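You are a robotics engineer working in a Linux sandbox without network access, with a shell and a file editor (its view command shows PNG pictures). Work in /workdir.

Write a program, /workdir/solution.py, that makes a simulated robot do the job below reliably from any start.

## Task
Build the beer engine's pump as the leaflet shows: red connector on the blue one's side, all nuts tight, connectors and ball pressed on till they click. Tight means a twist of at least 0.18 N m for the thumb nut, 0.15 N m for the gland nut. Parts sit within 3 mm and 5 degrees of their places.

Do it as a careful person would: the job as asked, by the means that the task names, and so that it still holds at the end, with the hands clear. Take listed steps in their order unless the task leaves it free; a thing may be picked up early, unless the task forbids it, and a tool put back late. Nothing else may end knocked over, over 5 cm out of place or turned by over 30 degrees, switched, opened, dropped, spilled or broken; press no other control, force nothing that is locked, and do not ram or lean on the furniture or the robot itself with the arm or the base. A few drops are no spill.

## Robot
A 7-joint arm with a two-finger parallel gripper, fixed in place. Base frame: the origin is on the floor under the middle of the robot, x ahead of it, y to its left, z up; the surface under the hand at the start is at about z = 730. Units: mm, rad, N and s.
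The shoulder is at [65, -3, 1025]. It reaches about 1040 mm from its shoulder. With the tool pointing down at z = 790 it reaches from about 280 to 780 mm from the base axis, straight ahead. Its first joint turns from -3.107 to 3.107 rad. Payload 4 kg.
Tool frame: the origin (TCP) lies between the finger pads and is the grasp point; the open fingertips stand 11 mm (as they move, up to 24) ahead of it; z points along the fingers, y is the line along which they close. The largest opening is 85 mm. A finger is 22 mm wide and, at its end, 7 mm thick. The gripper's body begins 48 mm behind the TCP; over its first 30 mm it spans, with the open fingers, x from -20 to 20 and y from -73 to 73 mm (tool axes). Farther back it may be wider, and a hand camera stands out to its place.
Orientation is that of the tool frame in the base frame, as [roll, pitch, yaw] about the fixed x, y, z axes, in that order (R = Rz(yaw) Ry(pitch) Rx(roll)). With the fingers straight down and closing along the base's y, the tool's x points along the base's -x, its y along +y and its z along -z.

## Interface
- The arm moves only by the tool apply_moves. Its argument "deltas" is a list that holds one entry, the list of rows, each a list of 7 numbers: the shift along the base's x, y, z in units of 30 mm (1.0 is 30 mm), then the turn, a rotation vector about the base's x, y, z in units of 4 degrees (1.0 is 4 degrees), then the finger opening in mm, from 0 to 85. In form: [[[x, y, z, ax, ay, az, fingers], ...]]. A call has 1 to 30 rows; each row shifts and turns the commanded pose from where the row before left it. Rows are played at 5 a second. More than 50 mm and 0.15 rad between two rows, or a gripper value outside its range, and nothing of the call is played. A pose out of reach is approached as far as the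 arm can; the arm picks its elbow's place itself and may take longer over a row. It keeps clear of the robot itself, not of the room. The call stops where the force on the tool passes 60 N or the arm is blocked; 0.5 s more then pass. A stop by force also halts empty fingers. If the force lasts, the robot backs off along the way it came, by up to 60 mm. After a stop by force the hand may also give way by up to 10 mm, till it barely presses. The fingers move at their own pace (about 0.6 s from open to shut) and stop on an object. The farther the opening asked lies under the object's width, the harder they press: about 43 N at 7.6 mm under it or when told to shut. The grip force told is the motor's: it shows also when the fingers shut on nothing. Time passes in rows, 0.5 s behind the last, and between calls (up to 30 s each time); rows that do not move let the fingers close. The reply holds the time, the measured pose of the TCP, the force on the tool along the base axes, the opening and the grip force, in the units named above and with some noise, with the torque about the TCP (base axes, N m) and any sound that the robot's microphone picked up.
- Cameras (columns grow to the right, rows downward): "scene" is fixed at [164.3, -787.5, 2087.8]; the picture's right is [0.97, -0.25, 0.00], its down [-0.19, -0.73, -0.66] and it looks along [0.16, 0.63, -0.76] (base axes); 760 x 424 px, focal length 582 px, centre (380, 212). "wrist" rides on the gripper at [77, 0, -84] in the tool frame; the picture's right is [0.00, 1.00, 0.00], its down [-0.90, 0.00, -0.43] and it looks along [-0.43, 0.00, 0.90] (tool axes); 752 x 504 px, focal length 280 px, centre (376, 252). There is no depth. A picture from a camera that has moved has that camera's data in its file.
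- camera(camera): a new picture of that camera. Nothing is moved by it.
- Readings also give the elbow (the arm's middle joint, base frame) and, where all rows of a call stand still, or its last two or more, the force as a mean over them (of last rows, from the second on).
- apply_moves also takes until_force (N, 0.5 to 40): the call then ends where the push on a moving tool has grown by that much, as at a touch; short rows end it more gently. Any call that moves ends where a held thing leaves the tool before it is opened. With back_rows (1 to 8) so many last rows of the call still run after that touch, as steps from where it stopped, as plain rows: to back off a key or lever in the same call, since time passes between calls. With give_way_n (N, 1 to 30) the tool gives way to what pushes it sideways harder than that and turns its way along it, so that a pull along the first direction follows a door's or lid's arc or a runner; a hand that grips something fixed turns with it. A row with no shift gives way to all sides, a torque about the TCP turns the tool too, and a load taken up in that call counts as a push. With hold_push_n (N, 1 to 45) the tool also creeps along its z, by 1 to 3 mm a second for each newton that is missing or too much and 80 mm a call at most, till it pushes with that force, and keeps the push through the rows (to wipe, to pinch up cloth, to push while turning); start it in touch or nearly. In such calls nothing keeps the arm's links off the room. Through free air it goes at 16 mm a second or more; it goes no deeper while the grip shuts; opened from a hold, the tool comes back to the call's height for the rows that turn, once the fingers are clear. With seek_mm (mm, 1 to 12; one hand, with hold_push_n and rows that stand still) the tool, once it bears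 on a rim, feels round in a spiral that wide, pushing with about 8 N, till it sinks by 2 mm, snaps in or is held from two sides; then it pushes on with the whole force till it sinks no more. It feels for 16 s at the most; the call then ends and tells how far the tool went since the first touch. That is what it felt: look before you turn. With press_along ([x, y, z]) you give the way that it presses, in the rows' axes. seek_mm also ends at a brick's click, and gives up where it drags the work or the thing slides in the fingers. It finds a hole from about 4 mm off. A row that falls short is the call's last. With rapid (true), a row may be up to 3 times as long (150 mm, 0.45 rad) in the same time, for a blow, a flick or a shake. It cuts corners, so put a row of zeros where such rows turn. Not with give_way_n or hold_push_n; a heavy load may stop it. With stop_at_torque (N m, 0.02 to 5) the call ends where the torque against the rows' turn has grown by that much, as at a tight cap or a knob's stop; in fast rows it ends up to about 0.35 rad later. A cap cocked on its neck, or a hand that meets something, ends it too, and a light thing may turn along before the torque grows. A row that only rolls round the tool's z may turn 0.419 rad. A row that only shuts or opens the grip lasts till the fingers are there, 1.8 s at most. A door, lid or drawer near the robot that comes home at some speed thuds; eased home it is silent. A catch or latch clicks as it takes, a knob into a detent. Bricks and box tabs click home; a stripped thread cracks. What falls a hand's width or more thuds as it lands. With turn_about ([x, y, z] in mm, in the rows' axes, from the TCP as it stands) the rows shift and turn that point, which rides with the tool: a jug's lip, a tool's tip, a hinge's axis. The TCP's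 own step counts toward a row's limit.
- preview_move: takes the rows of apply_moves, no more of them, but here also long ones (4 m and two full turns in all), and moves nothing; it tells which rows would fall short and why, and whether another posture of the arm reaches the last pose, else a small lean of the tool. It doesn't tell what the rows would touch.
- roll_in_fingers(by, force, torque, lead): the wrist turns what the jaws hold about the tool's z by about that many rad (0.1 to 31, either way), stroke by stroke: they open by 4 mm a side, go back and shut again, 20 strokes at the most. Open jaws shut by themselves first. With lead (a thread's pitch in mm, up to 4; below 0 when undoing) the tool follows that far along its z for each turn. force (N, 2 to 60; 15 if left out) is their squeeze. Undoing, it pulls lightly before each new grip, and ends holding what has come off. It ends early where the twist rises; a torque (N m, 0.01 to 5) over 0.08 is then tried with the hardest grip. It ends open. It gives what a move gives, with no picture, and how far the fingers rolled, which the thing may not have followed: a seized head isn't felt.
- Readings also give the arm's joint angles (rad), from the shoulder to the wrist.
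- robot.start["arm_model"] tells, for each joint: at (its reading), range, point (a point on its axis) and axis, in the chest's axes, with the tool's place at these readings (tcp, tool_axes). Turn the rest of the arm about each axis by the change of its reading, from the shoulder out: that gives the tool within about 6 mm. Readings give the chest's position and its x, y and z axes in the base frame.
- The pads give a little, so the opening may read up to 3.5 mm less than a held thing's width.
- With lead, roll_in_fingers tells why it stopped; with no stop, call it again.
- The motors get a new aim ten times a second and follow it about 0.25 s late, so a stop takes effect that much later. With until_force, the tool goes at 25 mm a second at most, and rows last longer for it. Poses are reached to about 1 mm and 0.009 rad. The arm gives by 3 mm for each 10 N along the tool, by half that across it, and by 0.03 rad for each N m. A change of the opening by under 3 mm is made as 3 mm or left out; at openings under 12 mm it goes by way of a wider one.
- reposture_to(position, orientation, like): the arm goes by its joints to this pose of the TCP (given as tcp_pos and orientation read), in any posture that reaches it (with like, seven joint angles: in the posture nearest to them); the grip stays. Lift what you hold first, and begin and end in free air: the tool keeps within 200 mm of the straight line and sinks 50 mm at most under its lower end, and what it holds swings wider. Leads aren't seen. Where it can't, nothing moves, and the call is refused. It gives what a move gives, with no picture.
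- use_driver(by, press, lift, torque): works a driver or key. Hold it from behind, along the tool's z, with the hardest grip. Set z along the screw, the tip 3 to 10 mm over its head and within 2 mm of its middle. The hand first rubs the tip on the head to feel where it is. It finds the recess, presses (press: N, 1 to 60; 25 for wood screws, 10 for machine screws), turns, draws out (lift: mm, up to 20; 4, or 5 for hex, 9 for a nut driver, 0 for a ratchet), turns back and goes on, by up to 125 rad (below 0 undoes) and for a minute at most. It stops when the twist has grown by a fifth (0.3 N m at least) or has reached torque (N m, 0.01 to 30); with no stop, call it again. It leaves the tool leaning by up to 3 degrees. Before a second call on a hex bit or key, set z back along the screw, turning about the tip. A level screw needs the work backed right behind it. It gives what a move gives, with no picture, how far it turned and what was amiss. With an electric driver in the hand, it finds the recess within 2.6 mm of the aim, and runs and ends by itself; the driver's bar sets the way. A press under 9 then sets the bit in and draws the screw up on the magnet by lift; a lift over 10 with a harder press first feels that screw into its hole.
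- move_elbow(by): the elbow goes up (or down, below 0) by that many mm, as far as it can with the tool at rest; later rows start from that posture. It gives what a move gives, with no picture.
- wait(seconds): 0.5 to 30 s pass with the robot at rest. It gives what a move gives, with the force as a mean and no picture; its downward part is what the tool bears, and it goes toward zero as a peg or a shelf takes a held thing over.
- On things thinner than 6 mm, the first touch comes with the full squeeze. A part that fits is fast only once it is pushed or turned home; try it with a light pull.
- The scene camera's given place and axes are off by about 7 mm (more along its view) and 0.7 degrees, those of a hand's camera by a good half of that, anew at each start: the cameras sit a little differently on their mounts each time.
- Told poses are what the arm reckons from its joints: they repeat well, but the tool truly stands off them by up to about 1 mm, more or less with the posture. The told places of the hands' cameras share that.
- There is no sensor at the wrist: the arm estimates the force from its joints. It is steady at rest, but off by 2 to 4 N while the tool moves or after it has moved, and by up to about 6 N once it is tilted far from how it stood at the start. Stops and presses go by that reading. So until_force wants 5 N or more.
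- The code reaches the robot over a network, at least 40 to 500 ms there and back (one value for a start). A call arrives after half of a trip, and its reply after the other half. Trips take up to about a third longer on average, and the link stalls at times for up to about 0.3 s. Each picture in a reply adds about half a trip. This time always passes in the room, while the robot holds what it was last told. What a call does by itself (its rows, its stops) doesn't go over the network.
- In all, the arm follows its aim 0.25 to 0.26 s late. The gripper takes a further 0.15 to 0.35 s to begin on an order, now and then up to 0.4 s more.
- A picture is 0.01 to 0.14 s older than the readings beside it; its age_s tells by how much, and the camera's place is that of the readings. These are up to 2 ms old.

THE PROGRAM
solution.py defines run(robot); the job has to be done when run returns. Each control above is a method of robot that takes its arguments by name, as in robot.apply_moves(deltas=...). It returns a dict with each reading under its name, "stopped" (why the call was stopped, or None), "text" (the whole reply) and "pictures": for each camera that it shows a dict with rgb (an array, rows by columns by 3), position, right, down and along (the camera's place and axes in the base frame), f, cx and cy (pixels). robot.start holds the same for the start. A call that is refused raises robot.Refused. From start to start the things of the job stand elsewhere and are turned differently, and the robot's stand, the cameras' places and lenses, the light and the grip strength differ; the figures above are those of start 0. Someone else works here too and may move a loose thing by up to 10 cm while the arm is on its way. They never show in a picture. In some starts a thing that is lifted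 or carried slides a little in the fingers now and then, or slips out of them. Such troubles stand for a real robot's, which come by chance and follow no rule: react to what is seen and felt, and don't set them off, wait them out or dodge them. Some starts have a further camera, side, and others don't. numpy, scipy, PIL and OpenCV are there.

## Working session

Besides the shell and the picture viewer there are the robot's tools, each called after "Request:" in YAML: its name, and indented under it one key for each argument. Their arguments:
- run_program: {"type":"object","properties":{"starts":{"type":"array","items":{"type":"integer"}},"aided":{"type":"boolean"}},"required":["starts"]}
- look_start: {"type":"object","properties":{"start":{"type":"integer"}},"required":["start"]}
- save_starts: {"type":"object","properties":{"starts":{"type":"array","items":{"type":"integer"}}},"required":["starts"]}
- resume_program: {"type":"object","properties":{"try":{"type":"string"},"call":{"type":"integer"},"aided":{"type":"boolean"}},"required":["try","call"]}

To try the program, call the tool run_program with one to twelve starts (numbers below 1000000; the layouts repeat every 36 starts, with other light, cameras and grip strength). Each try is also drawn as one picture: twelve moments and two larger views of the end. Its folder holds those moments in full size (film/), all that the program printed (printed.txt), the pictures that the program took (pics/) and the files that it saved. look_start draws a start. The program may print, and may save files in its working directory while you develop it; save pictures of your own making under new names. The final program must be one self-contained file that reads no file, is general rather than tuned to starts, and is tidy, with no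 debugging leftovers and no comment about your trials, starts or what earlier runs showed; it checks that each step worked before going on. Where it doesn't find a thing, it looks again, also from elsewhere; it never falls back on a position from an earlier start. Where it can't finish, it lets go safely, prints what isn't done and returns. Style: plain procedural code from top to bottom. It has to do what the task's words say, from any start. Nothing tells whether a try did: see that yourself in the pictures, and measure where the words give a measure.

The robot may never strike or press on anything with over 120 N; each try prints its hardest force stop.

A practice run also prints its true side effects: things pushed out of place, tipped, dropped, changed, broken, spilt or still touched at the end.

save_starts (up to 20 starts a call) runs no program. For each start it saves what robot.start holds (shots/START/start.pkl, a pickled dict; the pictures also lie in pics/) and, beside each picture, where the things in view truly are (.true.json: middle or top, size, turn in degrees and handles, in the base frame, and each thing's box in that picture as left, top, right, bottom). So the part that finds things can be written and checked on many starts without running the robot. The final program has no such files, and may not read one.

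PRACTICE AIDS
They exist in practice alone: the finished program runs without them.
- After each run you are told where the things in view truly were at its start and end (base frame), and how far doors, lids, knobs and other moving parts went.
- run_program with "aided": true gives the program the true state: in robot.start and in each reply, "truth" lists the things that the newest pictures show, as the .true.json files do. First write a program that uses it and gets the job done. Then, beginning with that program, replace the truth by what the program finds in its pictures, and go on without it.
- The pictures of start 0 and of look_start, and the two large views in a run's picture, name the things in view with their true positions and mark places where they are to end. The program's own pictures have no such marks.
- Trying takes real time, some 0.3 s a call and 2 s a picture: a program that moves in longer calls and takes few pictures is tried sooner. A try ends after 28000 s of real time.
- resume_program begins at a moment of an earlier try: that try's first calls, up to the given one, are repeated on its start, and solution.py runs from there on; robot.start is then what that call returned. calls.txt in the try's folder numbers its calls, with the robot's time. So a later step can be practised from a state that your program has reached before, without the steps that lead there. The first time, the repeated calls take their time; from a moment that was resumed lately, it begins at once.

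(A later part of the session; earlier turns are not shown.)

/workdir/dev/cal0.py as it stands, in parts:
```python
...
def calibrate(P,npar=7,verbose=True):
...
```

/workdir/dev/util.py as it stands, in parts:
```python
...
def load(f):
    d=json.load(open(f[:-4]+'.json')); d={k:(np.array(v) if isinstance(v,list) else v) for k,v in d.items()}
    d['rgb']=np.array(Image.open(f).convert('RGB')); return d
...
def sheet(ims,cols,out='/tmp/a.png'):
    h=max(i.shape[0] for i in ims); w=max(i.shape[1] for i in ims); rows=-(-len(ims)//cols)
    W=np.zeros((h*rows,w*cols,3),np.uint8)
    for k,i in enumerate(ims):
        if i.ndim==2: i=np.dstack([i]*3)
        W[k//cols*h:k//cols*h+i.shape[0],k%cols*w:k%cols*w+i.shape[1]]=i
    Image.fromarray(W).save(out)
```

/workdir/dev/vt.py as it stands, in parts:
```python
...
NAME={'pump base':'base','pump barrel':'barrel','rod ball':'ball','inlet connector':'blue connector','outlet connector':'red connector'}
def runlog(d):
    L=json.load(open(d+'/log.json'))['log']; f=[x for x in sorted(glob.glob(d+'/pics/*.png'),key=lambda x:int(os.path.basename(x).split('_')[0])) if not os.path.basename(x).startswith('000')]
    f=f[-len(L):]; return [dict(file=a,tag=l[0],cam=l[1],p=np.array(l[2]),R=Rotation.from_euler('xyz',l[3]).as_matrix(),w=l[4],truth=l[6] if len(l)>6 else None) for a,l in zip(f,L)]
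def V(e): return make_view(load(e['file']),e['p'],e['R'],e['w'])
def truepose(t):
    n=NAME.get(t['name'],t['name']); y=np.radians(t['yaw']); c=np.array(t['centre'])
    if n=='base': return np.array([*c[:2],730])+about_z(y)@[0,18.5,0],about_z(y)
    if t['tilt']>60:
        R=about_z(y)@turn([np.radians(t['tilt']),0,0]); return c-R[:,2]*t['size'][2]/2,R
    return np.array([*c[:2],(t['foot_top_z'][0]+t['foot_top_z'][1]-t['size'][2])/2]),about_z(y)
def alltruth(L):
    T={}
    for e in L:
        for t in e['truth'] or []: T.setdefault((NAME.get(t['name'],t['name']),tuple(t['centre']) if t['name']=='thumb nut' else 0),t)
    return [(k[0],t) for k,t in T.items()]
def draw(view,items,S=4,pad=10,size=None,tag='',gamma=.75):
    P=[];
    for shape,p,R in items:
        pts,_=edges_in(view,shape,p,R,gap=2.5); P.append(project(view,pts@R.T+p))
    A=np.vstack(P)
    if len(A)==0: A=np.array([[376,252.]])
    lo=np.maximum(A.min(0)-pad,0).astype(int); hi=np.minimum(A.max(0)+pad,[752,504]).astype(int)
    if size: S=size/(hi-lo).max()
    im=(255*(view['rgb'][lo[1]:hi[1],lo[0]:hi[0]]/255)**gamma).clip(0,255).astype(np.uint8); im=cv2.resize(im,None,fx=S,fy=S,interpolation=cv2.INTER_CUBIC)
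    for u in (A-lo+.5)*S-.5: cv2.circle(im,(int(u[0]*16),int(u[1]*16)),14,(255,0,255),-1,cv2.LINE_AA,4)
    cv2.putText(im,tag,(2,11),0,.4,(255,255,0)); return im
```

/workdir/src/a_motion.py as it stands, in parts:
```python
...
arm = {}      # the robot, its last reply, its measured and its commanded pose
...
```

```bash
cd /workdir && cat dev/cal0.py dev/util.py dev/sh.py dev/mock.py; sed -n 1,200p dev/x_mech.py | head -120
```

```text
import sys; sys.path.insert(0,'dev')
from util import *
from scipy.optimize import least_squares
from scipy.spatial.transform import Rotation as Rot
np.set_printoptions(precision=3,suppress=True,linewidth=150)
def fix(p,x):
    M=np.c_[p['right'],p['down'],p['along']]; U,_,Vt=np.linalg.svd(M); M=U@Vt
    N=M@Rot.from_rotvec(x[3:6]/300).as_matrix()
    q=dict(p,position=p['position']+M@x[:3],right=N[:,0],down=N[:,1],along=N[:,2])
    if len(x)>7: q['f']=p['f']+x[7]; q['k']=x[8]/100
    return q
def hit(p,uv,z):
    a=(uv-[p['cx']-.5,p['cy']-.5])/p['f']; a=a*(1+p.get('k',0)*(a*a).sum(1,keepdims=True))
    d=a[:,:1]*p['right']+a[:,1:]*p['down']+p['along']
    return p['position']+d*((z-p['position'][2])/d[:,2:])
def ortho(p,o,n,s,z=730):
    X,Y=np.meshgrid(o[0]+np.arange(n)*s,o[1]+np.arange(n)*s)
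    P=np.dstack([X,Y,0*X+z]); uv=(proj(p,P)-.5).astype(np.float32)
    im=cv2.remap(p['rgb'].astype(np.float32),uv[...,0],uv[...,1],cv2.INTER_CUBIC)
    ok=(uv[...,0]>3)&(uv[...,0]<748)&(uv[...,1]>3)&(uv[...,1]<440)&((uv[...,1]<285)|(abs(uv[...,0]-376)<80))&(np.linalg.norm(P-p['position'],axis=2)<1.7*(p['position'][2]-z))
    return im,ok,uv
def matches(A,B,rad):
    c=(A['position']+B['position'])/2; s=1.0; n=800; o=c[:2]-400
    G=[]
    for p in (A,B):
        im,ok,uv=ortho(p,o,n,s); L=np.log(np.maximum(im,0)+8); g=L.mean(2)
        ch=cv2.GaussianBlur(L-g[...,None],(0,0),1.5); ok&=np.linalg.norm(ch-np.median(ch[ok],0),axis=2)<0.11
        ok&=abs(g-np.median(g[ok]))<0.7
        G.append((cv2.GaussianBlur(g,(0,0),1.0)-cv2.GaussianBlur(g,(0,0),5),cv2.erode(ok.astype(np.uint8),np.ones((31,31))),uv))
    m=G[0][1]&G[1][1]; m[:40]=0;m[-40:]=0;m[:,:40]=0;m[:,-40:]=0
    pts=cv2.goodFeaturesToTrack(G[0][0],200,0.01,12,mask=m,blockSize=9); out=[]
    if pts is None: return np.zeros((0,4))
    for x,y in pts[:,0].astype(int):
        h=13; r=cv2.matchTemplate(G[1][0][y-h-rad:y+h+rad+1,x-h-rad:x+h+rad+1],G[0][0][y-h:y+h+1,x-h:x+h+1],cv2.TM_CCOEFF_NORMED)
        j,i=np.unravel_index(r.argmax(),r.shape)
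        if r[j,i]<0.75 or not(0<i<2*rad and 0<j<2*rad): continue
        dx=.5*(r[j,i-1]-r[j,i+1])/(r[j,i-1]-2*r[j,i]+r[j,i+1]); dy=.5*(r[j-1,i]-r[j+1,i])/(r[j-1,i]-2*r[j,i]+r[j+1,i])
        out.append(np.r_[proj(A,[o[0]+x*s,o[1]+y*s,730])-.5,proj(B,[o[0]+(x+i-rad+dx)*s,o[1]+(y+j-rad+dy)*s,730])-.5])
    return np.array(out).reshape(-1,4)
def calibrate(P,npar=7,verbose=True):
    x=np.zeros(npar)
    for rad in (22,4):
        Q=[fix(p,x[:7]) for p in P]
        M=[(i,j,matches(Q[i],Q[j],rad)) for i in range(len(P)) for j in range(i+1,len(P)) if np.linalg.norm(Q[i]['position']-Q[j]['position'])<330]
        M=[m for m in M if len(m[2])>3]
        def res(x,split=False):
            Q=[fix(p,x) for p in P]; r=[(hit(Q[i],m[:,:2],730+x[6])-hit(Q[j],m[:,2:],730+x[6]))[:,:2] for i,j,m in M]
            return r if split else np.r_[np.concatenate(r).ravel(),x[:6]*0.02,x[6:7]*3]
        for sc in (3,0.5): x=least_squares(res,x,loss='cauchy',f_scale=sc).x
        if verbose: print(x,np.median(abs(res(x))))
    if verbose:
        for (i,j,m),r in zip(M,res(x,True)): print(i,j,len(m),np.median(r,0),np.median(abs(r-np.median(r,0)),0))
    return x
if __name__=='__main__':
    f=sorted(glob.glob('runs/008_start6/pics/*_wrist.png'))[:10]
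    P=[load(x) for x in f]
    calibrate(P,9,True); print(calibrate(P,7,False)); print(calibrate(P[1:6],7,False)); print(calibrate(P[6:],7,False))
import json,numpy as np,cv2,glob
from PIL import Image
def load(f):
    d=json.load(open(f[:-4]+'.json')); d={k:(np.array(v) if isinstance(v,list) else v) for k,v in d.items()}
    d['rgb']=np.array(Image.open(f).convert('RGB')); return d
def proj(p,X):
    d=np.asarray(X,float)-p['position']; z=d@p['along']
    return np.stack([p['cx']+p['f']*(d@p['right'])/z,p['cy']+p['f']*(d@p['down'])/z],-1)
def rectify(p,o,u,v,a,b,s=3,gamma=1.0,grid=10):
    A,B=np.meshgrid(np.arange(a[0],a[1],1/s),np.arange(b[0],b[1],1/s))
    uv=proj(p,np.asarray(o)+A[...,None]*np.asarray(u)+B[...,None]*np.asarray(v)).astype(np.float32)
    im=cv2.remap(p['rgb'],uv[...,0],uv[...,1],cv2.INTER_CUBIC)
    im=(255*(im/255.)**gamma).astype(np.uint8)
    if grid:
        ov=im.copy()
        for x in range(int(np.ceil(a[0]/grid))*grid,int(a[1]),grid):
            cv2.line(ov,(int((x-a[0])*s),0),(int((x-a[0])*s),im.shape[0]),(255,0,0) if x%(5*grid)==0 else (255,255,0),1)
        for y in range(int(np.ceil(b[0]/grid))*grid,int(b[1]),grid):
            cv2.line(ov,(0,int((y-b[0])*s)),(im.shape[1],int((y-b[0])*s)),(255,0,0) if y%(5*grid)==0 else (255,255,0),1)
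        im=cv2.addWeighted(im,0.75,ov,0.25,0)
        for x in range(int(np.ceil(a[0]/grid/5))*grid*5,int(a[1]),grid*5): cv2.putText(im,str(x),(int((x-a[0])*s),12),0,0.4,(255,0,0))
        for y in range(int(np.ceil(b[0]/grid/5))*grid*5,int(b[1]),grid*5): cv2.putText(im,str(y),(0,int((y-b[0])*s)),0,0.4,(255,0,0))
    return im
def sheet(ims,cols,out='/tmp/a.png'):
    h=max(i.shape[0] for i in ims); w=max(i.shape[1] for i in ims); rows=-(-len(ims)//cols)
    W=np.zeros((h*rows,w*cols,3),np.uint8)
    for k,i in enumerate(ims):
        if i.ndim==2: i=np.dstack([i]*3)
        W[k//cols*h:k//cols*h+i.shape[0],k%cols*w:k%cols*w+i.shape[1]]=i
    Image.fromarray(W).save(out)
import sys,re; sys.path.insert(0,'dev')
from util import *
from v1 import logged
# usage: sh.py pattern cols crop(x0,y0,x1,y1) scale dirs...
pat,cols,crop,sc=sys.argv[1],int(sys.argv[2]),[int(v) for v in sys.argv[3].split(',')],float(sys.argv[4])
ims=[]
for d in sys.argv[5:]:
    for f,l in logged(d):
        if re.search(pat,l[0]):
            im=load(f)['rgb'][crop[1]:crop[3],crop[0]:crop[2]]; im=cv2.resize((255*(im/255.)**0.75).astype(np.uint8),None,fx=sc,fy=sc,interpolation=cv2.INTER_CUBIC)
            cv2.putText(im,d.split('start')[-1]+' '+f.split('/')[-1][:4]+l[0],(3,12),0,.42,(255,0,255)); ims.append(im)
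print(len(ims)); sheet(ims[:48],cols)
"""Kinematic stand-in for the robot, to catch slips of the pen before a real try."""
import sys,json,glob,pickle,numpy as np,runpy
from scipy.spatial.transform import Rotation as Rot
class Robot:
    class Refused(Exception): pass
    def __init__(s,st,M):
        s.M=M; s.start=pickle.load(open(f'/workdir/shots/{st}/start.pkl','rb')); s.p=np.array(s.start['tcp_pos']); s.R=Rot.from_euler('xyz',s.start['orientation']).as_matrix(); s.w=85; s.t=0
        T={}
        for f in glob.glob(f'/workdir/shots/{st}/pics/*.true.json'):
            for t in json.load(open(f))['things']: T[t['name'],tuple(t['centre'])]=t
        s.start['truth']=s.T=list(T.values())
    def rep(s):
        q,d=s.M['joints_for'](s.p,s.R)
        return dict(s.start,time=s.t,tcp_pos=list(s.p),orientation=list(Rot.from_matrix(s.R).as_euler('xyz')),gripper_width=s.w,**{'joint angles':list(q)},elbow=[0,0,2000])
    def apply_moves(s,deltas,**k):
        assert 1<=len(deltas[0])<=30
        for r in deltas[0]:
            assert np.linalg.norm(r[:3])*30<=50 and np.radians(np.linalg.norm(r[3:6])*4)<=.15 and 0<=r[6]<=85,r
            s.p=s.p+np.array(r[:3])*30; s.R=Rot.from_rotvec(np.radians(r[3:6])*4).as_matrix()@s.R; s.w=r[6]; s.t+=.2
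        s.t+=.7; return s.rep()
    def wait(s,seconds): s.t+=seconds; return s.rep()
    def reposture_to(s,position,orientation,like): s.p=np.array(position); s.R=Rot.from_euler('xyz',orientation).as_matrix(); return s.rep()
    def camera(s,camera): return dict(truth=s.T,pictures=s.start['pictures'])
if __name__=='__main__':
    import os,time; os.chdir('/tmp'); so=sys.stdout
    for st in sys.argv[1:]:
        M=runpy.run_path('/workdir/solution.py'); r=Robot(int(st),M); t=time.time(); M['run'](r); sys.stdout=so; print(st,r.t,time.time()-t); print(open('/tmp/out.txt').read()[-1500:])
import sys,json
# radius, height, fingertip height, opening before, grip, width held, side offset
PARTS = {
 "foot valve": (8,27,17,32,0,16,0), "bottom seal": (29,8,2.5,18,0,9,25.7), "pump barrel": (25.5,95,65,70,0,51,0),
 "piston": (21,160,122,34,0,10,0), "flap valve": (17.5,12,4.5,36,15,17,0), "top seal": (30,9,2.5,18,0,10,26),
 "top block": (74,35,24,44,0,24,0), "thumb nut": (13,15,6,44,0,26,0), "gland seal": (10,9,2,36,17,19,0),
 "gland nut": (17.5,21,8,52,0,35,0), "rod ball": (17,21,3,40,0,20,0), "inlet connector": (21,19,2,38,0,19,0), "outlet connector": (21,19,2,38,0,19,0)}
def kind(n): return n.rstrip(' 0123456789')
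def sh(tag):
    r=arm['reply']; extra=[l for l in r['text'].split('\n') if l.split(':')[0] not in ('time','tcp_pos','orientation','wrist_force','moment','gripper_width','grip_force','joint angles','elbow','chest position','chest axes','truth')]
    print('%-22s t=%.0f'%(tag,r['time']),np.round(arm['p']-[*pump['p'][:2],TABLE],1),'aim-p',np.round(arm['aim p']-arm['p'],1),'F',r['wrist_force'],'M',r['moment'],'w',r['gripper_width'],r['grip_force'],'q3 %.2f q7 %.2f'%(r['joint angles'][2],r['joint angles'][6]),str(extra)[:400] if extra else '')
LOG=[]
def truth(r):
    for t in r.get('truth',[]):
        n=t['name']; c=np.array([*t['centre'][:2],t['foot_top_z'][0]])
        if n=='pump base':
            y=np.radians(t['yaw']); pump['p']=np.array([*c[:2],TABLE])+about_z(y)@[0,18.5,0]; pump['yaw']=y; continue
        if n=='thumb nut':
            ks=[k for k in things if kind(k)==n]; d=[np.linalg.norm(things[k]['p']-c) for k in ks]
            if arm.get('busy','').startswith(n) and (not d or min(d)>3): n=arm['busy']
            else: n=ks[int(np.argmin(d))] if d and (min(d)<15 or len(ks)==4) else f'thumb nut {len(ks)+1}'
        things.setdefault(n,{}).update(p=c,yaw=np.radians(t['yaw']),tilt=t['tilt'],t=t)
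def pic(tag,cam='wrist'):
    r=arm['robot'].camera(camera=cam); truth(r); LOG.append((tag,cam,arm['reply']['tcp_pos'],arm['reply']['orientation'],arm['width'],[*pump['p'],pump['yaw']],r.get('truth'))); json.dump(dict(log=LOG),open('log.json','w')); return r
def rel(n):
    t=things[n]['t']; d=about_z(-pump['yaw'])@(np.array(t['centre'])-pump['p'])
    print('   TRUE',n,np.round(d[:2],1),'z',np.array(t['foot_top_z'])-TABLE,'size',t['size'],'tilt',t['tilt'],'yaw rel',round(t['yaw']-np.degrees(pump['yaw'])),'base',np.round(pump['p'][:2],1),round(np.degrees(pump['yaw'])))
def on_pump(x,y,h): return pump['p']+about_z(pump['yaw'])@[x,y,h]
STUDS=[(40,40),(-40,40),(-40,-40),(40,-40)]
def pump_columns():
    d=pump['fitted']; y=pump['yaw']
    C=[column(on_pump(0,-18.5,0),5,0,(75,78),y),column(pump['p'],24,0,(52,52),y),column(on_pump(0,-72,0),24,0,(16,21),y),column(on_pump(0,-77,0),36,5),column(pump['p'],40,21.3)]
    for s in STUDS: C+=[column(on_pump(*s,0),132,6),column(on_pump(*s,0),156,3)]
    if 'pump barrel' in d: C.append(column(pump['p'],127,25.5))
    if 'piston' in d: C.append(column(pump['p'],205,5))
    if 'top block' in d: C+=[column(pump['p'],144,0,(52,52),y),column(pump['p'],157,12),column(on_pump(0,-40,0),157,5)]
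    for i,s in enumerate(STUDS):
        if i<sum(kind(k)=='thumb nut' for k in d): C.append(column(on_pump(*s,0),159,13))
    if 'gland nut' in d: C.append(column(pump['p'],172,17.5))
    if 'rod ball' in d: C.append(column(pump['p'],225,10.5))
    if 'inlet connector' in d: C.append(column(on_pump(0,-77,0),66,9.5))
    if 'outlet connector' in d: C.append(column(on_pump(0,-40,0),186,9.5))
    return C
def obstacles(but=None):
    C=pump_columns()
    for n,t in things.items():
        if n in pump['fitted'] or n==but or n==arm.get('held'): continue
        r,h=PARTS[kind(n)][:2]
        if t.get('upright'): r,h=10.5,40
        if n=='piston': C+=[column(t['p'],14,21),column(t['p'],160,5)]
        elif n=='top block': C+=[column(t['p'],23,0,(52,52),t['yaw']),column(t['p'],35,45)]
        else: C.append(column(t['p'],h,r))
    return C
def hold_for(n,lean,side=1,tip=None):
    r,h,t,op,g,w,off=PARTS[kind(n)]; t=t if tip is None else tip
    x=-np.clip(lean/0.3,-1,1)*6.6
    up=np.array([np.sin(lean),0,-np.cos(lean)])
    return np.array([x,side*off,finger_reach(w)])-up*(t+(11-abs(x))*abs(np.sin(lean)))
def best_yaw(X,hold,lean,opening,cols,yaws,want,rise=30,enough=12):
    best=None
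    for a in yaws:
        R=hand_axes(a,lean); p=X-R@hold
        if joints_for(p,R) is None or joints_for(p+UP*rise,R) is None: continue
        g=hand_gap(p,R,opening,cols); sc=min(g,enough)-1.0*abs(wrap(a-want))
        if best is None or sc>best[0]: best=(sc,g,a)
    return best
ALL=np.radians(np.arange(0,360,10))
def load_points(n,hold,lean):
    r,h=PARTS[kind(n)][:2]; Rp=hand_axes(0,lean).T
    return np.array([hold+Rp@[r*np.cos(a),r*np.sin(a),0] for a in np.linspace(0,6.28,24)]+[hold])
def pick(n,lean=0.0,side=1,yaws=ALL,tip=None):
    r,h,t,op,g,w,off=PARTS[kind(n)]; hold=hold_for(n,lean,side,tip); arm['busy']=n
    for _ in range(3):
        X=things[n]['p'].copy(); X[2]=TABLE
        b=best_yaw(X,hold,lean,op,obstacles(n),yaws,bearing(X))
        if b is None or b[1]<2: raise Trouble('no grasp for '+n+str(b))
        R=hand_axes(b[2],lean); p=X-R@hold
        travel(p+UP*(h-(t if tip is None else tip)+25 if n!='piston' else 55),R,op); pic(n+' above')
        if np.linalg.norm(things[n]['p'][:2]-X[:2])<3: break
        print('MOVED',n)
    move(p+UP*3,step=15); settle(p+UP*3,R); shift(-UP*3); set_grip(g); sh(n+' grip gap %.0f'%b[1])
    arm['held']=n; arm['hold']=hold; arm['lean']=lean; arm['load']=load_points(n,hold,lean); arm['part yaw']=things[n]['yaw']-b[2]
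    shift(UP*20,step=8); sh(' lifted'); pic(n+' held')
def put_down(X,a):
    n=arm['held']; R=hand_axes(a,arm['lean']); p=X-R@arm['hold']
    travel(p+UP*20,R,load=arm['load']); move(p+UP*3,step=10); shift(-UP*3,step=2); sh(' put down'); set_grip(PARTS[kind(n)][3]); arm['held']=None; things[n]['p']=X
    shift(UP*(PARTS[kind(n)][1]-PARTS[kind(n)][2]+25)); pic(n+' staged'); print('   staged',X,things[n]['t'])
def free_spot(n,near):
    C=obstacles(n); best=None; hull=room['hull']
    for r in range(330,660,20):
        for a in np.arange(-1.2,2,20/r):
            X=polar(a,r,TABLE)
            if cv2.pointPolygonTest(hull,(float(X[0]),float(X[1])),True)<0: continue
            g=min(gap_to(X[None],[c])-0.35*(c[2]-TABLE) for c in C)-PARTS[kind(n)][0]
            sc=min(g,40)-np.linalg.norm(X-near)/60
            if best is None or sc>best[0]: best=(sc,g,X)
    return best[2]
def fetch(n):
    X=things[n]['p']; lim=690 if n!='piston' else 660
    if distance_out(X)<lim: return
    for lean in (0.2,0.35,0.5,0.62,0.74,0.85):
        b=best_yaw(X,hold_for(n,lean),lean,PARTS[kind(n)][3],obstacles(n),bearing(X)+np.radians([0,-10,10,-20,20]),bearing(X),rise=60 if n!='piston' else 90)
        if b and b[1]>4: break
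    print('FETCH',n,distance_out(X),lean,b)
    pick(n,lean,yaws=[b[2]]); Y=free_spot(n,X)
    b=best_yaw(Y,arm['hold'],lean,PARTS[kind(n)][3],obstacles(n),bearing(Y)+np.radians([0,-10,10,-20,20]),bearing(Y))
    put_down(Y,b[2])
def carry(X,yaws,tag,opening=None):
    n=arm['held']; cols=obstacles()
    b=best_yaw(X[0],arm['hold'],arm['lean'],opening or PARTS[kind(n)][3],cols,yaws,bearing(X[0]),rise=X[1])
    print('  carry',n,b)
    R=hand_axes(b[2],arm['lean']); p=X[0]-R@arm['hold']; travel(p+UP*X[1],R,load=arm['load']); sh(' over'); pic(n+' over'); rel(n)
    return R
def bottom(): return (arm['p']+arm['R']@arm['hold'])[2]-TABLE
def to(R,xy,h,fine=True):
    p=on_pump(*xy,h)-R@arm['hold']; move(p,R,step=15)
    if fine: settle(p,R,arm['hold'])
def down(h,f=8,step=3):
    shift(-UP*(bottom()-h),step=step,until_force=f); sh(' down to %.0f: %.1f'%(h,bottom()))
def release(op,rise=60):
```

View /workdir/start0/pics/000_scene.png

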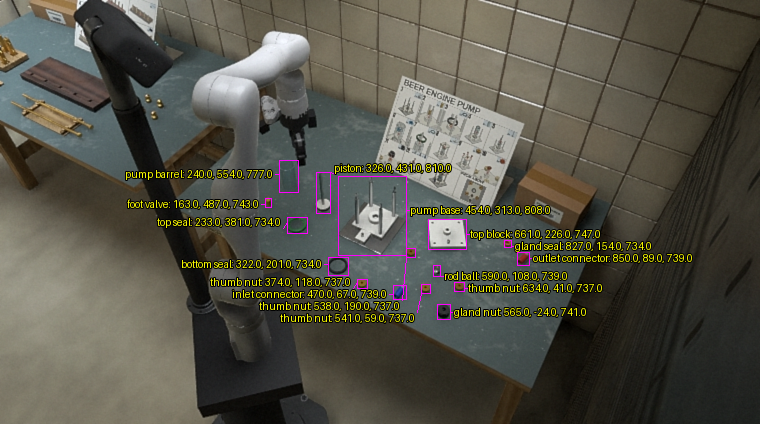

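```bash
cd /workdir && cat > dev/s1.py <<'E'
from vt import *
d=sys.argv[1]; pat=sys.argv[2]; cols=int(sys.argv[3]); sc=float(sys.argv[4])
ims=[]
for e in runlog(d):
    if re.search(pat,e['tag']):
        im=load(e['file'])['rgb']; im=cv2.resize((255*(im/255.)**0.8).astype(np.uint8),None,fx=sc,fy=sc,interpolation=cv2.INTER_AREA); cv2.putText(im,os.path.basename(e['file'])[:4]+e['tag'],(3,12),0,.42,(255,0,255)); ims.append(im)
print(len(ims)); sheet(ims,cols)
E
python dev/s1.py runs/016_start40 'first|base' 3 0.7
```

```text
12
```

View /tmp/a.png

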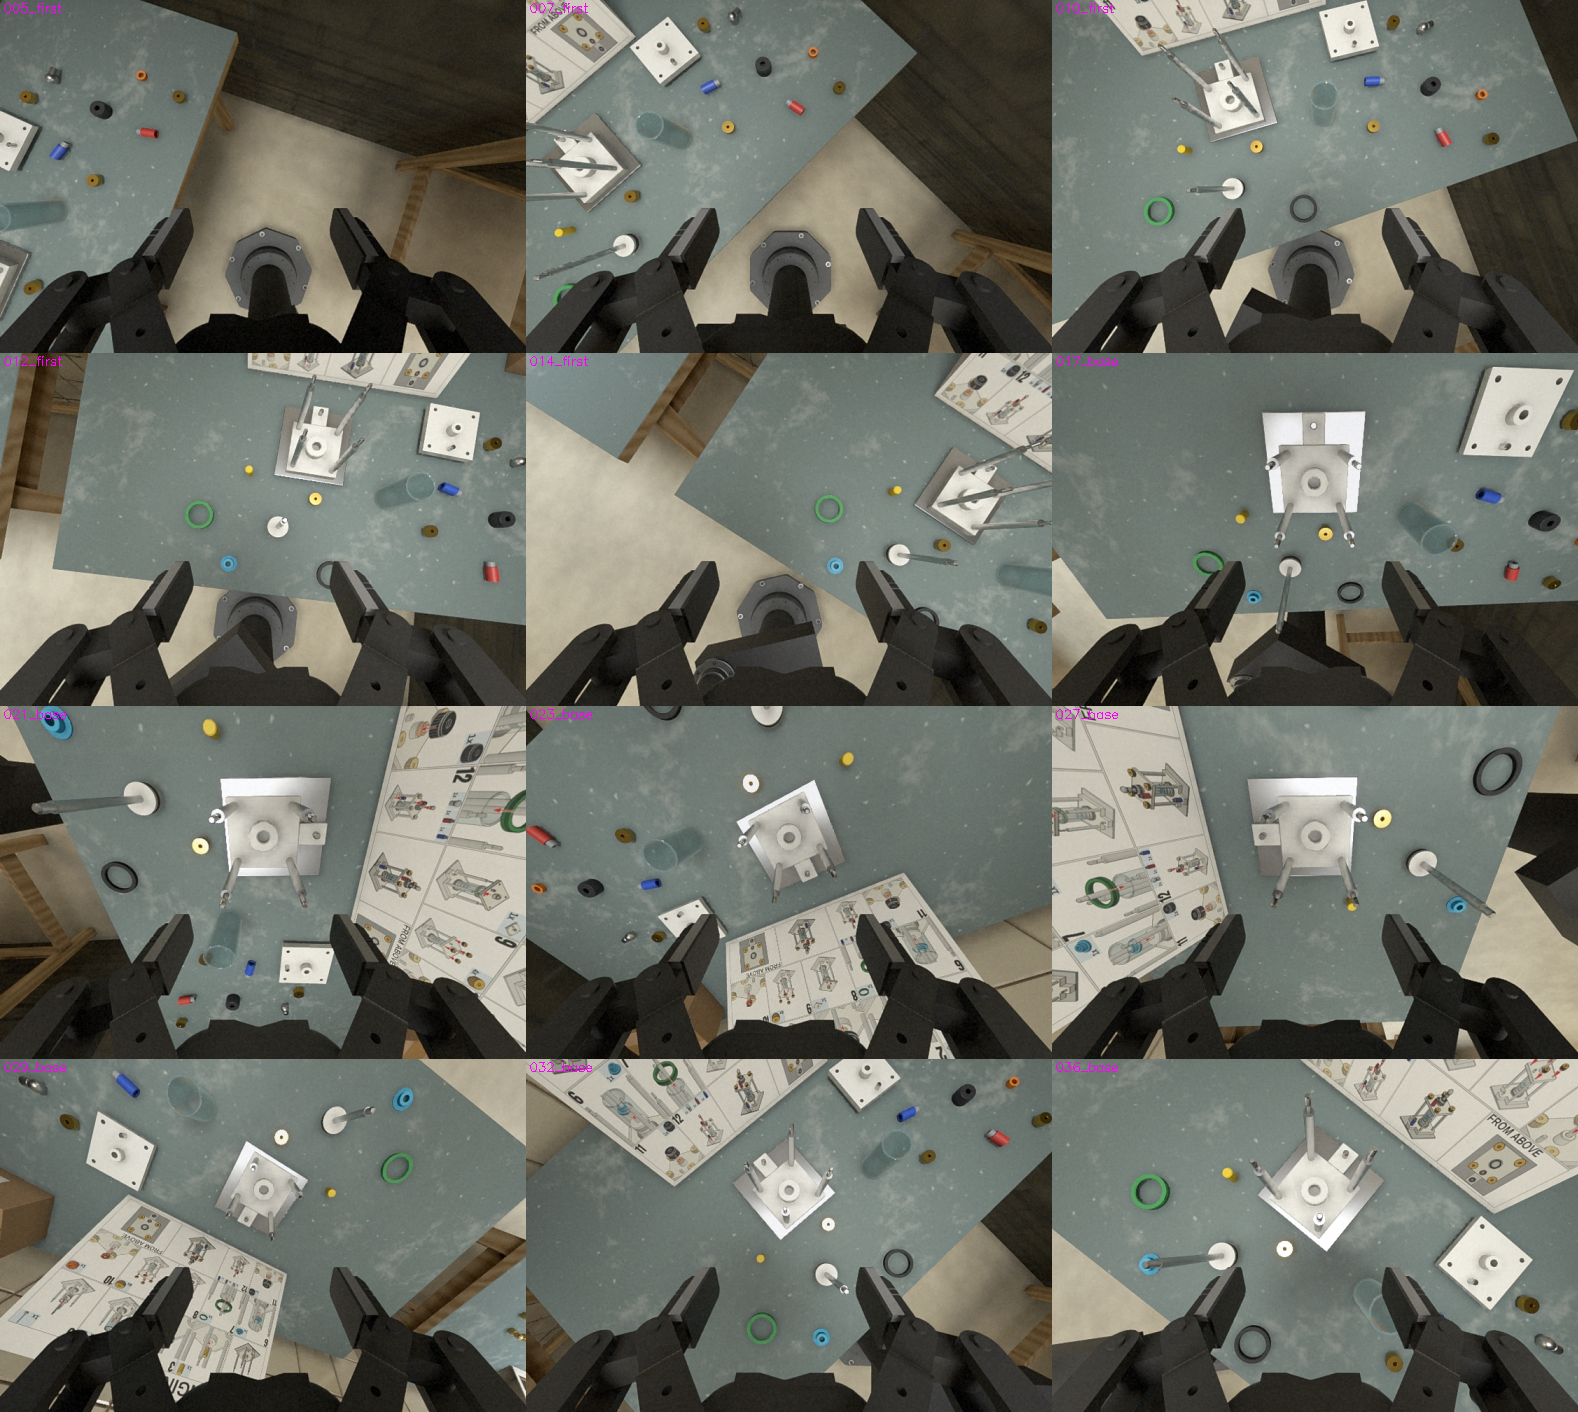

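```bash
cd /workdir && cat > dev/t2.py <<'E'
from vt import *
import cal0
out={}
for d in sorted(glob.glob('runs/016_*')):
    L=runlog(d)
    P=[load(e['file']) for e in L if e['tag'] in('base','survey')][:14]+[load(e['file']) for e in L if e['tag'].endswith('look')][:8]
    x=cal0.calibrate(P,7,False); print(d,len(P),x); out[d]=x
pickle.dump(out,open('dev/tex016.pkl','wb'))
E
time python dev/t2.py
cat > dev/t3.py <<'E'
from vt import *
X=pickle.load(open('dev/tex016.pkl','rb'))
d='runs/016_start40'; L=runlog(d); T=dict(alltruth(L)); p0,R0=truepose(T['base']); arm['trim']=X[d][:6]
B=[V(e) for e in L if e['tag']=='base']
p,R,s=fit(SHAPES['base'],p0,R0,B,[10,10,0,0,0,.1]); print(p-p0,s)
sheet([draw(B[i],[(SHAPES['base'],p,R)],size=760) for i in (0,1,5,6)],2)
E
python dev/t3.py
```

```text
runs/016_start38 10 [-2.493  0.046  5.087 -0.316  1.303  2.031  0.391]
runs/016_start40 22 [ 1.876  0.61   0.037 -2.272 -1.467  0.07  -0.404]
runs/016_start41 10 [-1.288  1.041  5.343  0.029 -0.002  0.051  0.168]
runs/016_start45 22 [1.256 0.366 1.318 1.095 2.301 0.115 0.183]
runs/016_start47 10 [-0.478  3.239  4.941  1.876  0.347 -0.106  0.135]
runs/016_start52 10 [-1.06   1.169 -2.557  0.426  1.156 -2.09  -0.43 ]
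runs/016_start58 22 [-1.756 -2.615 -2.95   1.685  1.037 -0.769 -0.932]
runs/016_start60 22 [ 0.72   0.44  -7.006  1.862  1.214 -0.735 -0.268]
runs/016_start61 10 [-2.627  2.089 10.594  1.379  1.724  1.014 -0.43 ]
runs/016_start65 10 [ 2.429 -0.206  1.624  0.314  0.753  1.23  -0.178]
runs/016_start67 22 [ 1.835  2.743 -1.236  1.72   0.658  1.826 -0.26 ]
runs/016_start71 22 [ 1.394  1.769 -0.694  0.198 -1.036 -0.519  0.219]
[0.7  0.36 0.  ] 0.7377682891020653
real	6m52.511s
user	6m40.598s
sys	0m45.931s
```

View /tmp/a.png

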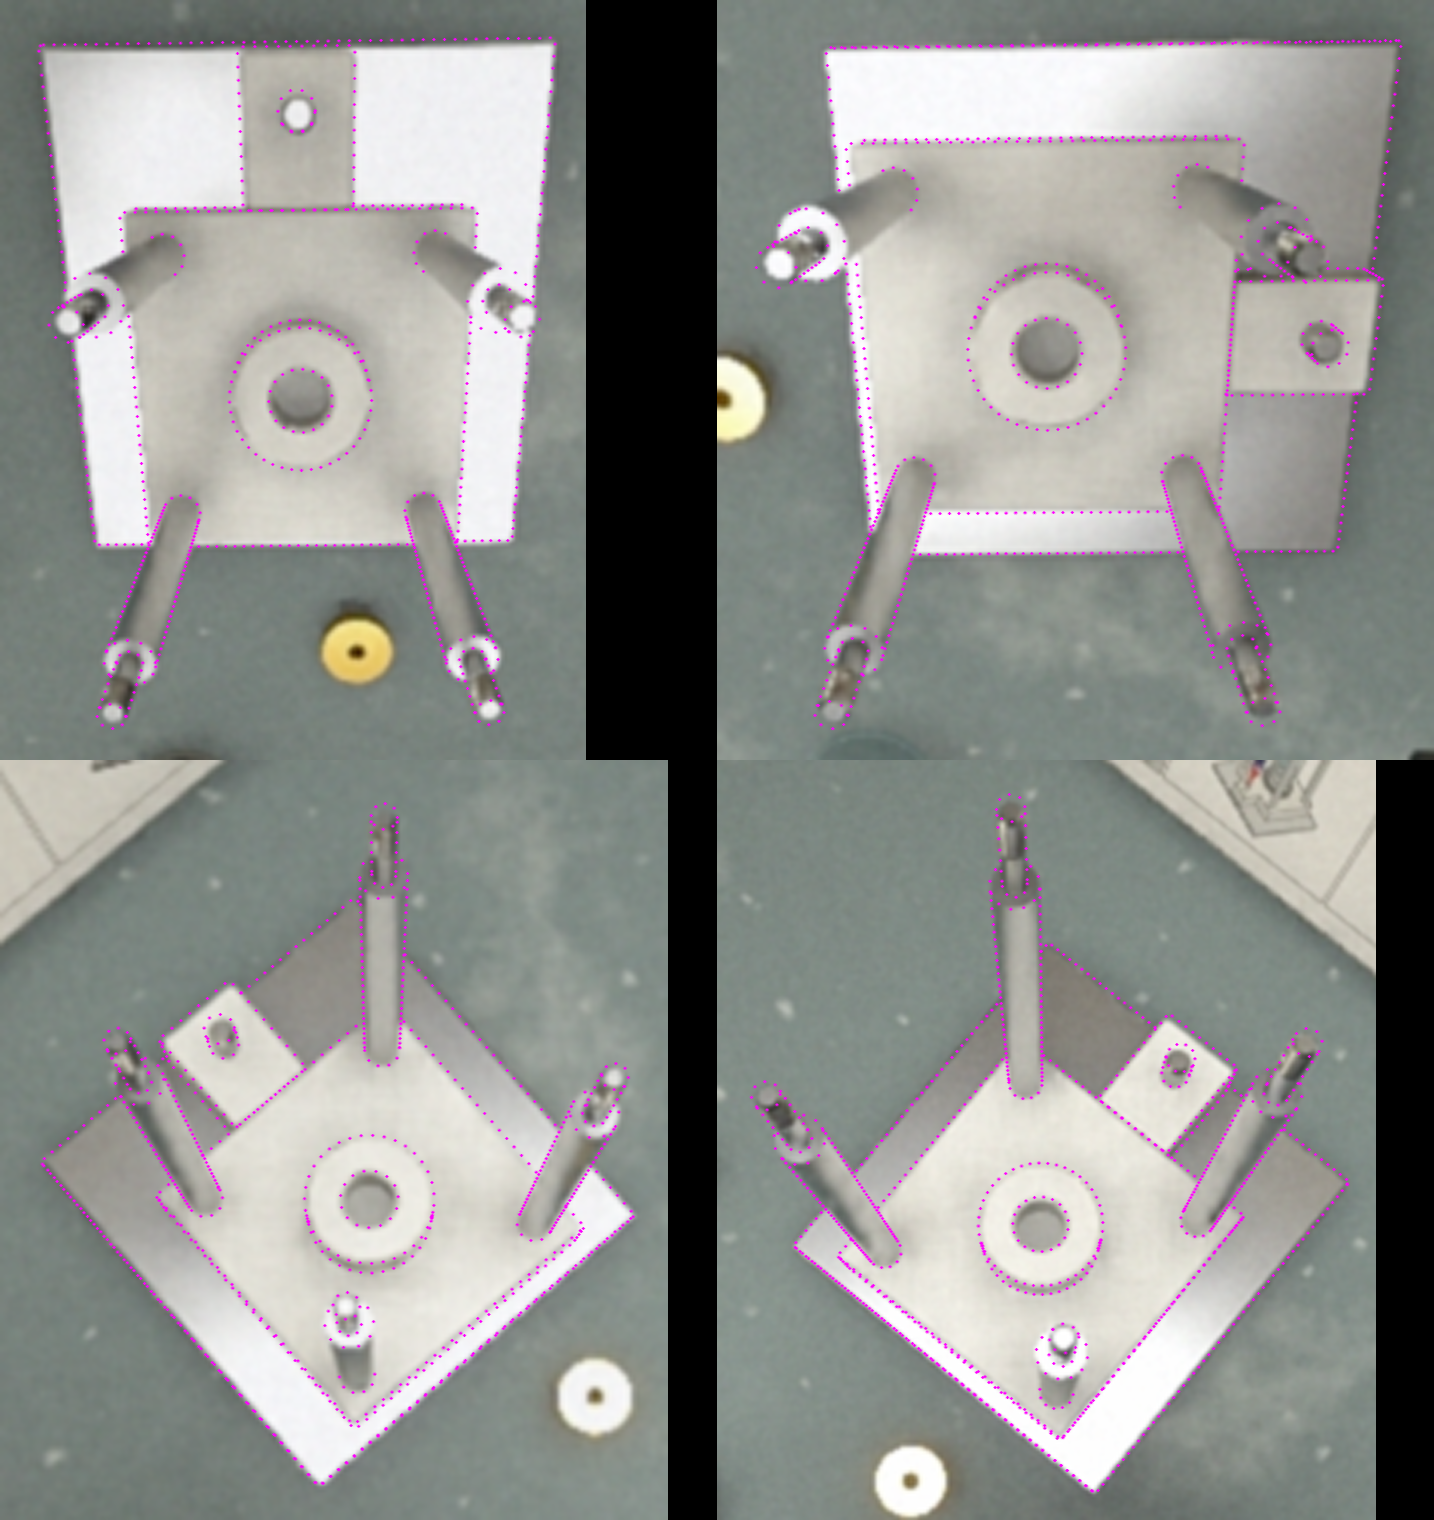

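```bash
cd /workdir && cat > dev/t4.py <<'E'
from vt import *
X=pickle.load(open('dev/tex016.pkl','rb'))
names=sys.argv[1].split(','); ims=[]
INV={v:k for k,v in NAME.items()}
for n in names:
  for d in ['runs/016_start%d'%s for s in (40,58,60,71)]:
    L=runlog(d); arm['trim']=X[d][:6]; m=INV.get(n,n)
    E=[e for e in L if e['tag'].startswith(m)][:2]
    if len(E)<2: continue
    B=[V(e) for e in E]
    t=min([t for t in E[1]['truth']+E[0]['truth'] if t['name']==m],key=lambda t:np.linalg.norm(np.array(t['centre'][:2])-E[1]['p'][:2])); p0,R0=truepose(t)
    p,R,s=fit(SHAPES[n],p0,R0,B,[5,5,0,0,0,.1]); print(n,t['size'],t['tilt'],p-p0,'%.2f'%s)
    ims+=[draw(b,[(SHAPES[n],p,R)],size=215,pad=7,tag=n) for b in B]
sheet(ims,8)
E
python dev/t4.py 'foot valve,bottom seal,barrel,piston,flap valve,top seal,top block'
```

```text
foot valve [16.0, 16.0, 27.0] 0 [0.49 0.46 0.  ] 0.65
foot valve [16.0, 16.0, 27.0] 0 [0.25 0.37 0.  ] 0.61
foot valve [16.0, 16.0, 27.0] 0 [ 0.22 -0.23  0.  ] 0.78
bottom seal [58.0, 58.0, 8.0] 0 [-0.31 -0.7   0.  ] 0.87
bottom seal [58.0, 58.0, 8.0] 0 [0.04 0.81 0.  ] 0.86
bottom seal [58.0, 58.0, 8.0] 0 [0.19 0.28 0.  ] 0.83
bottom seal [58.0, 58.0, 8.0] 0 [-0.36 -0.34  0.  ] 0.87
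barrel [51.0, 51.0, 95.0] 0 [ 0.59 -0.08  0.  ] 0.66
barrel [51.0, 51.0, 95.0] 0 [-0.48  0.96  0.  ] 0.37
barrel [51.0, 51.0, 95.0] 0 [0.55 0.48 0.  ] 0.68
barrel [51.0, 51.0, 95.0] 0 [ 0.29 -0.06  0.  ] 0.74
piston [42.0, 42.0, 160.0] 0 [-0.04 -0.56  0.  ] 0.87
piston [42.0, 42.0, 160.0] 0 [-0.6   1.17  0.  ] 0.85
piston [42.0, 42.0, 160.0] 0 [0.19 0.34 0.  ] 0.75
piston [42.0, 42.0, 160.0] 0 [-0.18 -0.79  0.  ] 0.86
flap valve [35.0, 35.0, 12.0] 0 [ 0.05 -0.1   0.  ] 0.75
flap valve [35.0, 35.0, 12.0] 0 [0.03 0.74 0.  ] 0.77
flap valve [35.0, 35.0, 12.0] 0 [ 1.02 -0.26  0.  ] 0.61
flap valve [35.0, 35.0, 12.0] 0 [-0.21 -0.75  0.  ] 0.76
top seal [60.0, 60.0, 9.0] 0 [0.14 0.13 0.  ] 0.78
top seal [60.0, 60.0, 9.0] 0 [-0.63  1.49  0.  ] 0.78
top seal [60.0, 60.0, 9.0] 0 [0.94 0.5  0.  ] 0.77
top seal [60.0, 60.0, 9.0] 0 [0.49 0.01 0.  ] 0.83
top block [104.0, 104.0, 35.0] 0 [-0.3 -0.6  0. ] 0.86
top block [104.0, 104.0, 35.0] 0 [-0.39  0.68  0.  ] 0.77
top block [104.0, 104.0, 35.0] 0 [-0.26 -0.43  0.  ] 0.74
top block [104.0, 104.0, 35.0] 0 [-0.04  0.25  0.  ] 0.83
```

View /tmp/a.png

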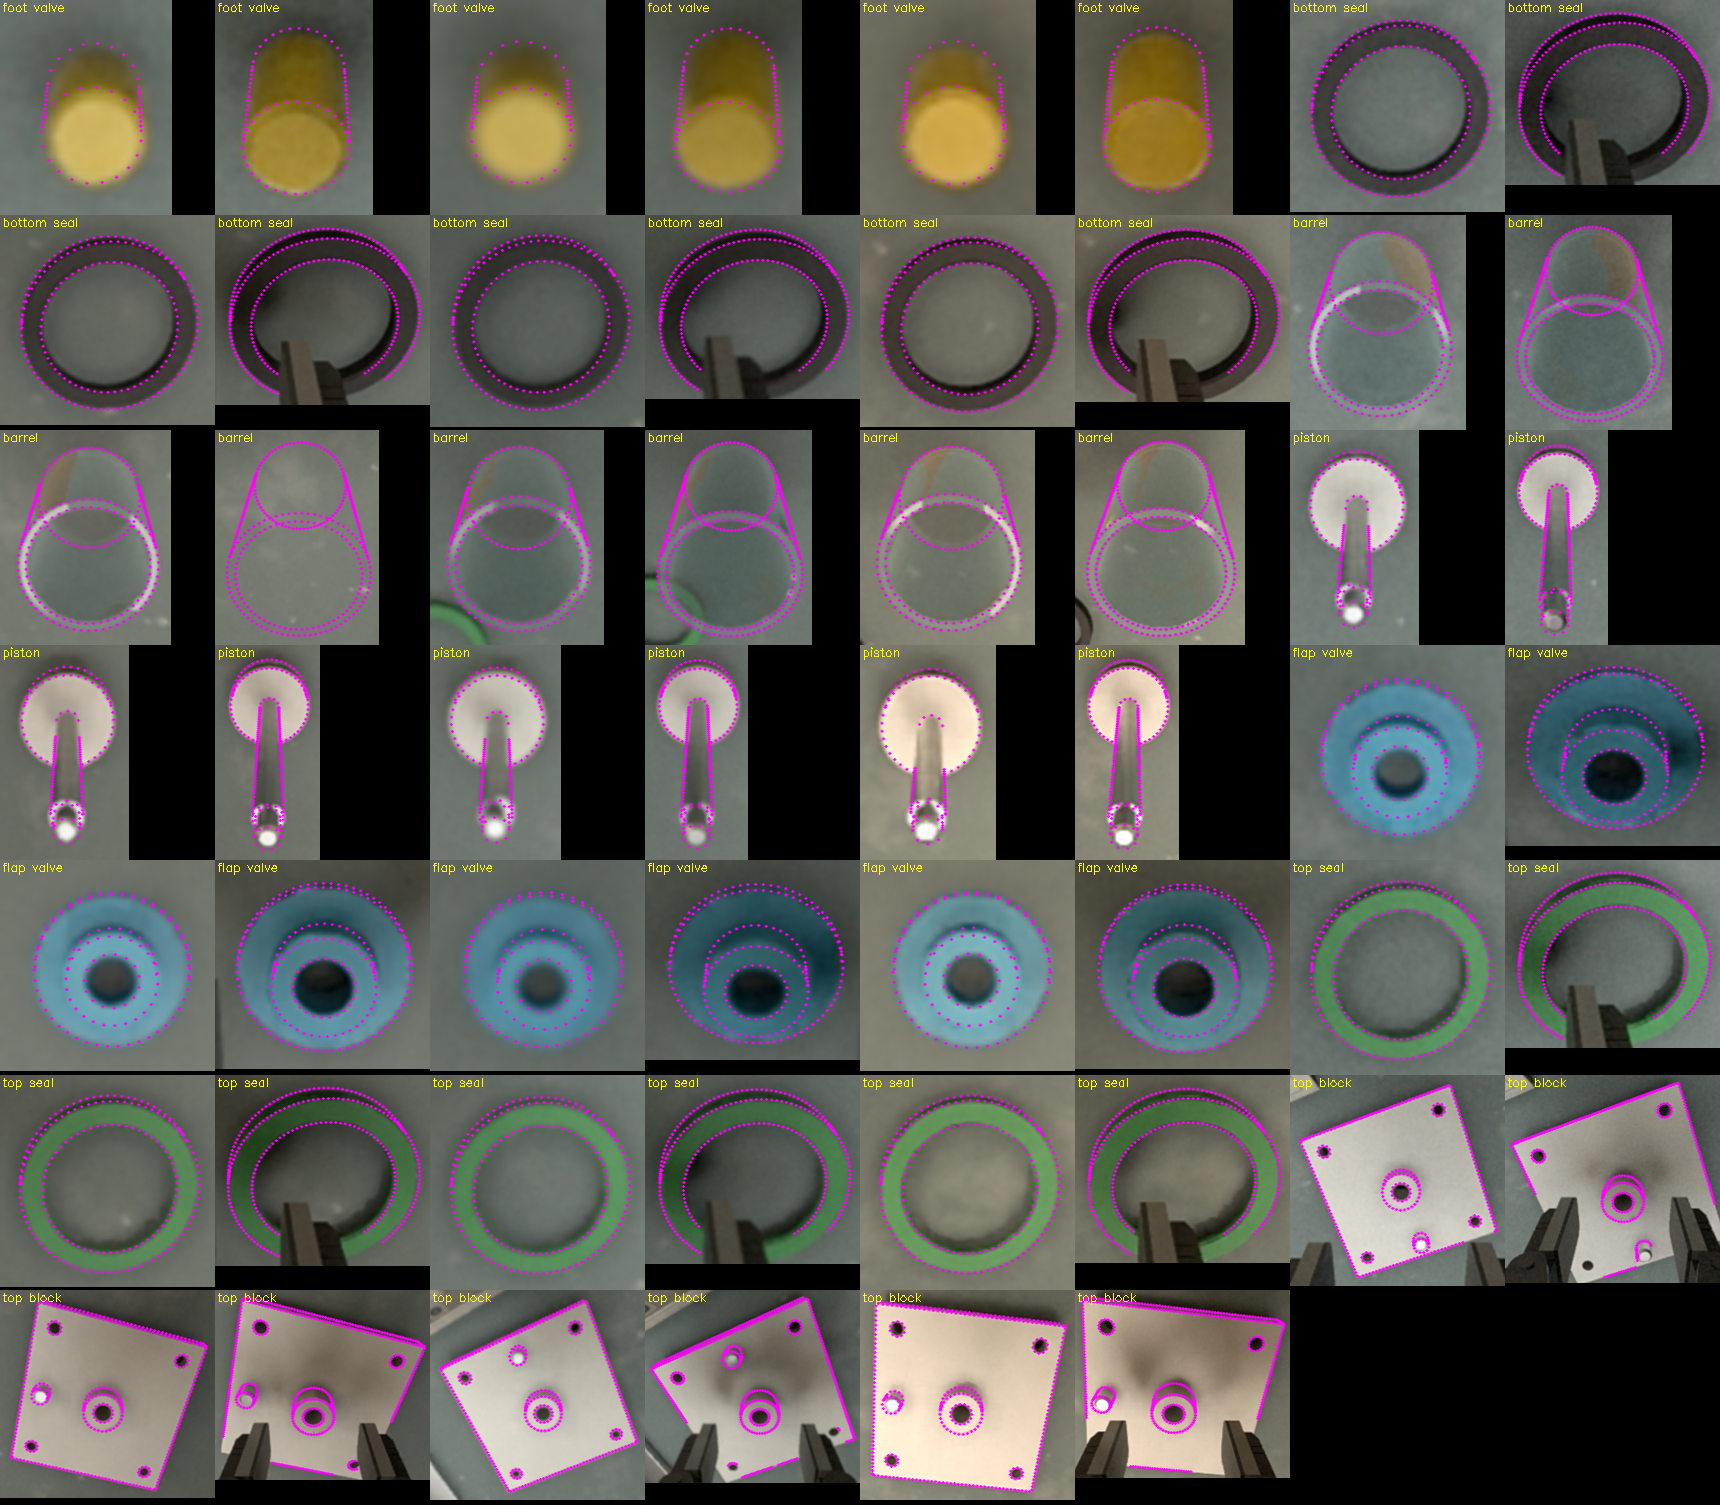

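```bash
cd /workdir && sed -i 's/for s in (40,58,60,71)/for s in (40,58,60,71,67,45)/; s/cv2.circle(im,(int(u\[0\]\*16),int(u\[1\]\*16)),14/cv2.circle(im,(int(u[0]*16),int(u[1]*16)),8/' dev/t4.py dev/vt.py && sed -i 's/size=215,pad=7,tag=n/size=200,pad=7/; s/sheet(ims,8)/sheet(ims[:56],8)/' dev/t4.py && python dev/t4.py 'thumb nut,gland seal,gland nut,ball,blue connector'
```

```text
thumb nut [26.0, 26.0, 15.0] 0 [-0.14 -0.64  0.  ] 0.87
thumb nut [26.0, 26.0, 15.0] 0 [-0.73  1.31  0.  ] 0.74
thumb nut [26.0, 26.0, 15.0] 0 [0.38 0.17 0.  ] 0.71
thumb nut [26.0, 26.0, 15.0] 0 [-0.55 -0.15  0.  ] 0.81
thumb nut [26.0, 26.0, 15.0] 0 [ 0.88 -0.52  0.  ] 0.80
thumb nut [26.0, 26.0, 15.0] 0 [-1.14 -0.19  0.  ] 0.86
gland seal [20.0, 20.0, 9.0] 0 [ 0.42 -0.01  0.  ] 0.79
gland seal [20.0, 20.0, 9.0] 0 [0.59 1.17 0.  ] 0.75
gland seal [20.0, 20.0, 9.0] 0 [0.08 0.47 0.  ] 0.75
gland seal [20.0, 20.0, 9.0] 0 [-0.52 -0.22  0.  ] 0.81
gland seal [20.0, 20.0, 9.0] 0 [-0.03 -0.02  0.  ] 0.82
gland seal [20.0, 20.0, 9.0] 0 [-1.48  0.59  0.  ] 0.84
gland nut [35.0, 35.0, 21.0] 0 [ 0.12 -0.6   0.  ] 0.66
gland nut [35.0, 35.0, 21.0] 0 [0.15 0.58 0.  ] 0.68
gland nut [35.0, 35.0, 21.0] 0 [-0.29  0.3   0.  ] 0.60
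gland nut [35.0, 35.0, 21.0] 0 [-0.1  -0.54  0.  ] 0.73
gland nut [35.0, 35.0, 21.0] 0 [ 0.86 -0.66  0.  ] 0.64
gland nut [35.0, 35.0, 21.0] 0 [-0.48 -0.2   0.  ] 0.70
ball [21.0, 20.0, 33.0] 84 [-0.53 -0.61  0.  ] 0.65
ball [21.0, 20.0, 33.0] 84 [ 0.02 -0.13  0.  ] 0.66
ball [21.0, 20.0, 33.0] 84 [ 0.48 -0.4   0.  ] 0.60
ball [21.0, 20.0, 33.0] 84 [-0.5   0.17  0.  ] 0.78
ball [21.0, 20.0, 33.0] 84 [-0.38 -0.43  0.  ] 0.77
ball [21.0, 20.0, 33.0] 84 [-1.16 -0.26  0.  ] 0.77
blue connector [19.0, 18.0, 40.0] 90 [-0.08  0.18  0.  ] 0.75
blue connector [19.0, 18.0, 40.0] 90 [0.59 1.08 0.  ] 0.81
blue connector [19.0, 18.0, 40.0] 90 [ 0.93 -0.19  0.  ] 0.70
blue connector [19.0, 18.0, 40.0] 90 [-0.25 -0.37  0.  ] 0.79
blue connector [19.0, 18.0, 40.0] 90 [ 0.3 -0.3  0. ] 0.75
blue connector [19.0, 18.0, 40.0] 90 [-0.47 -0.07  0.  ] 0.80
```

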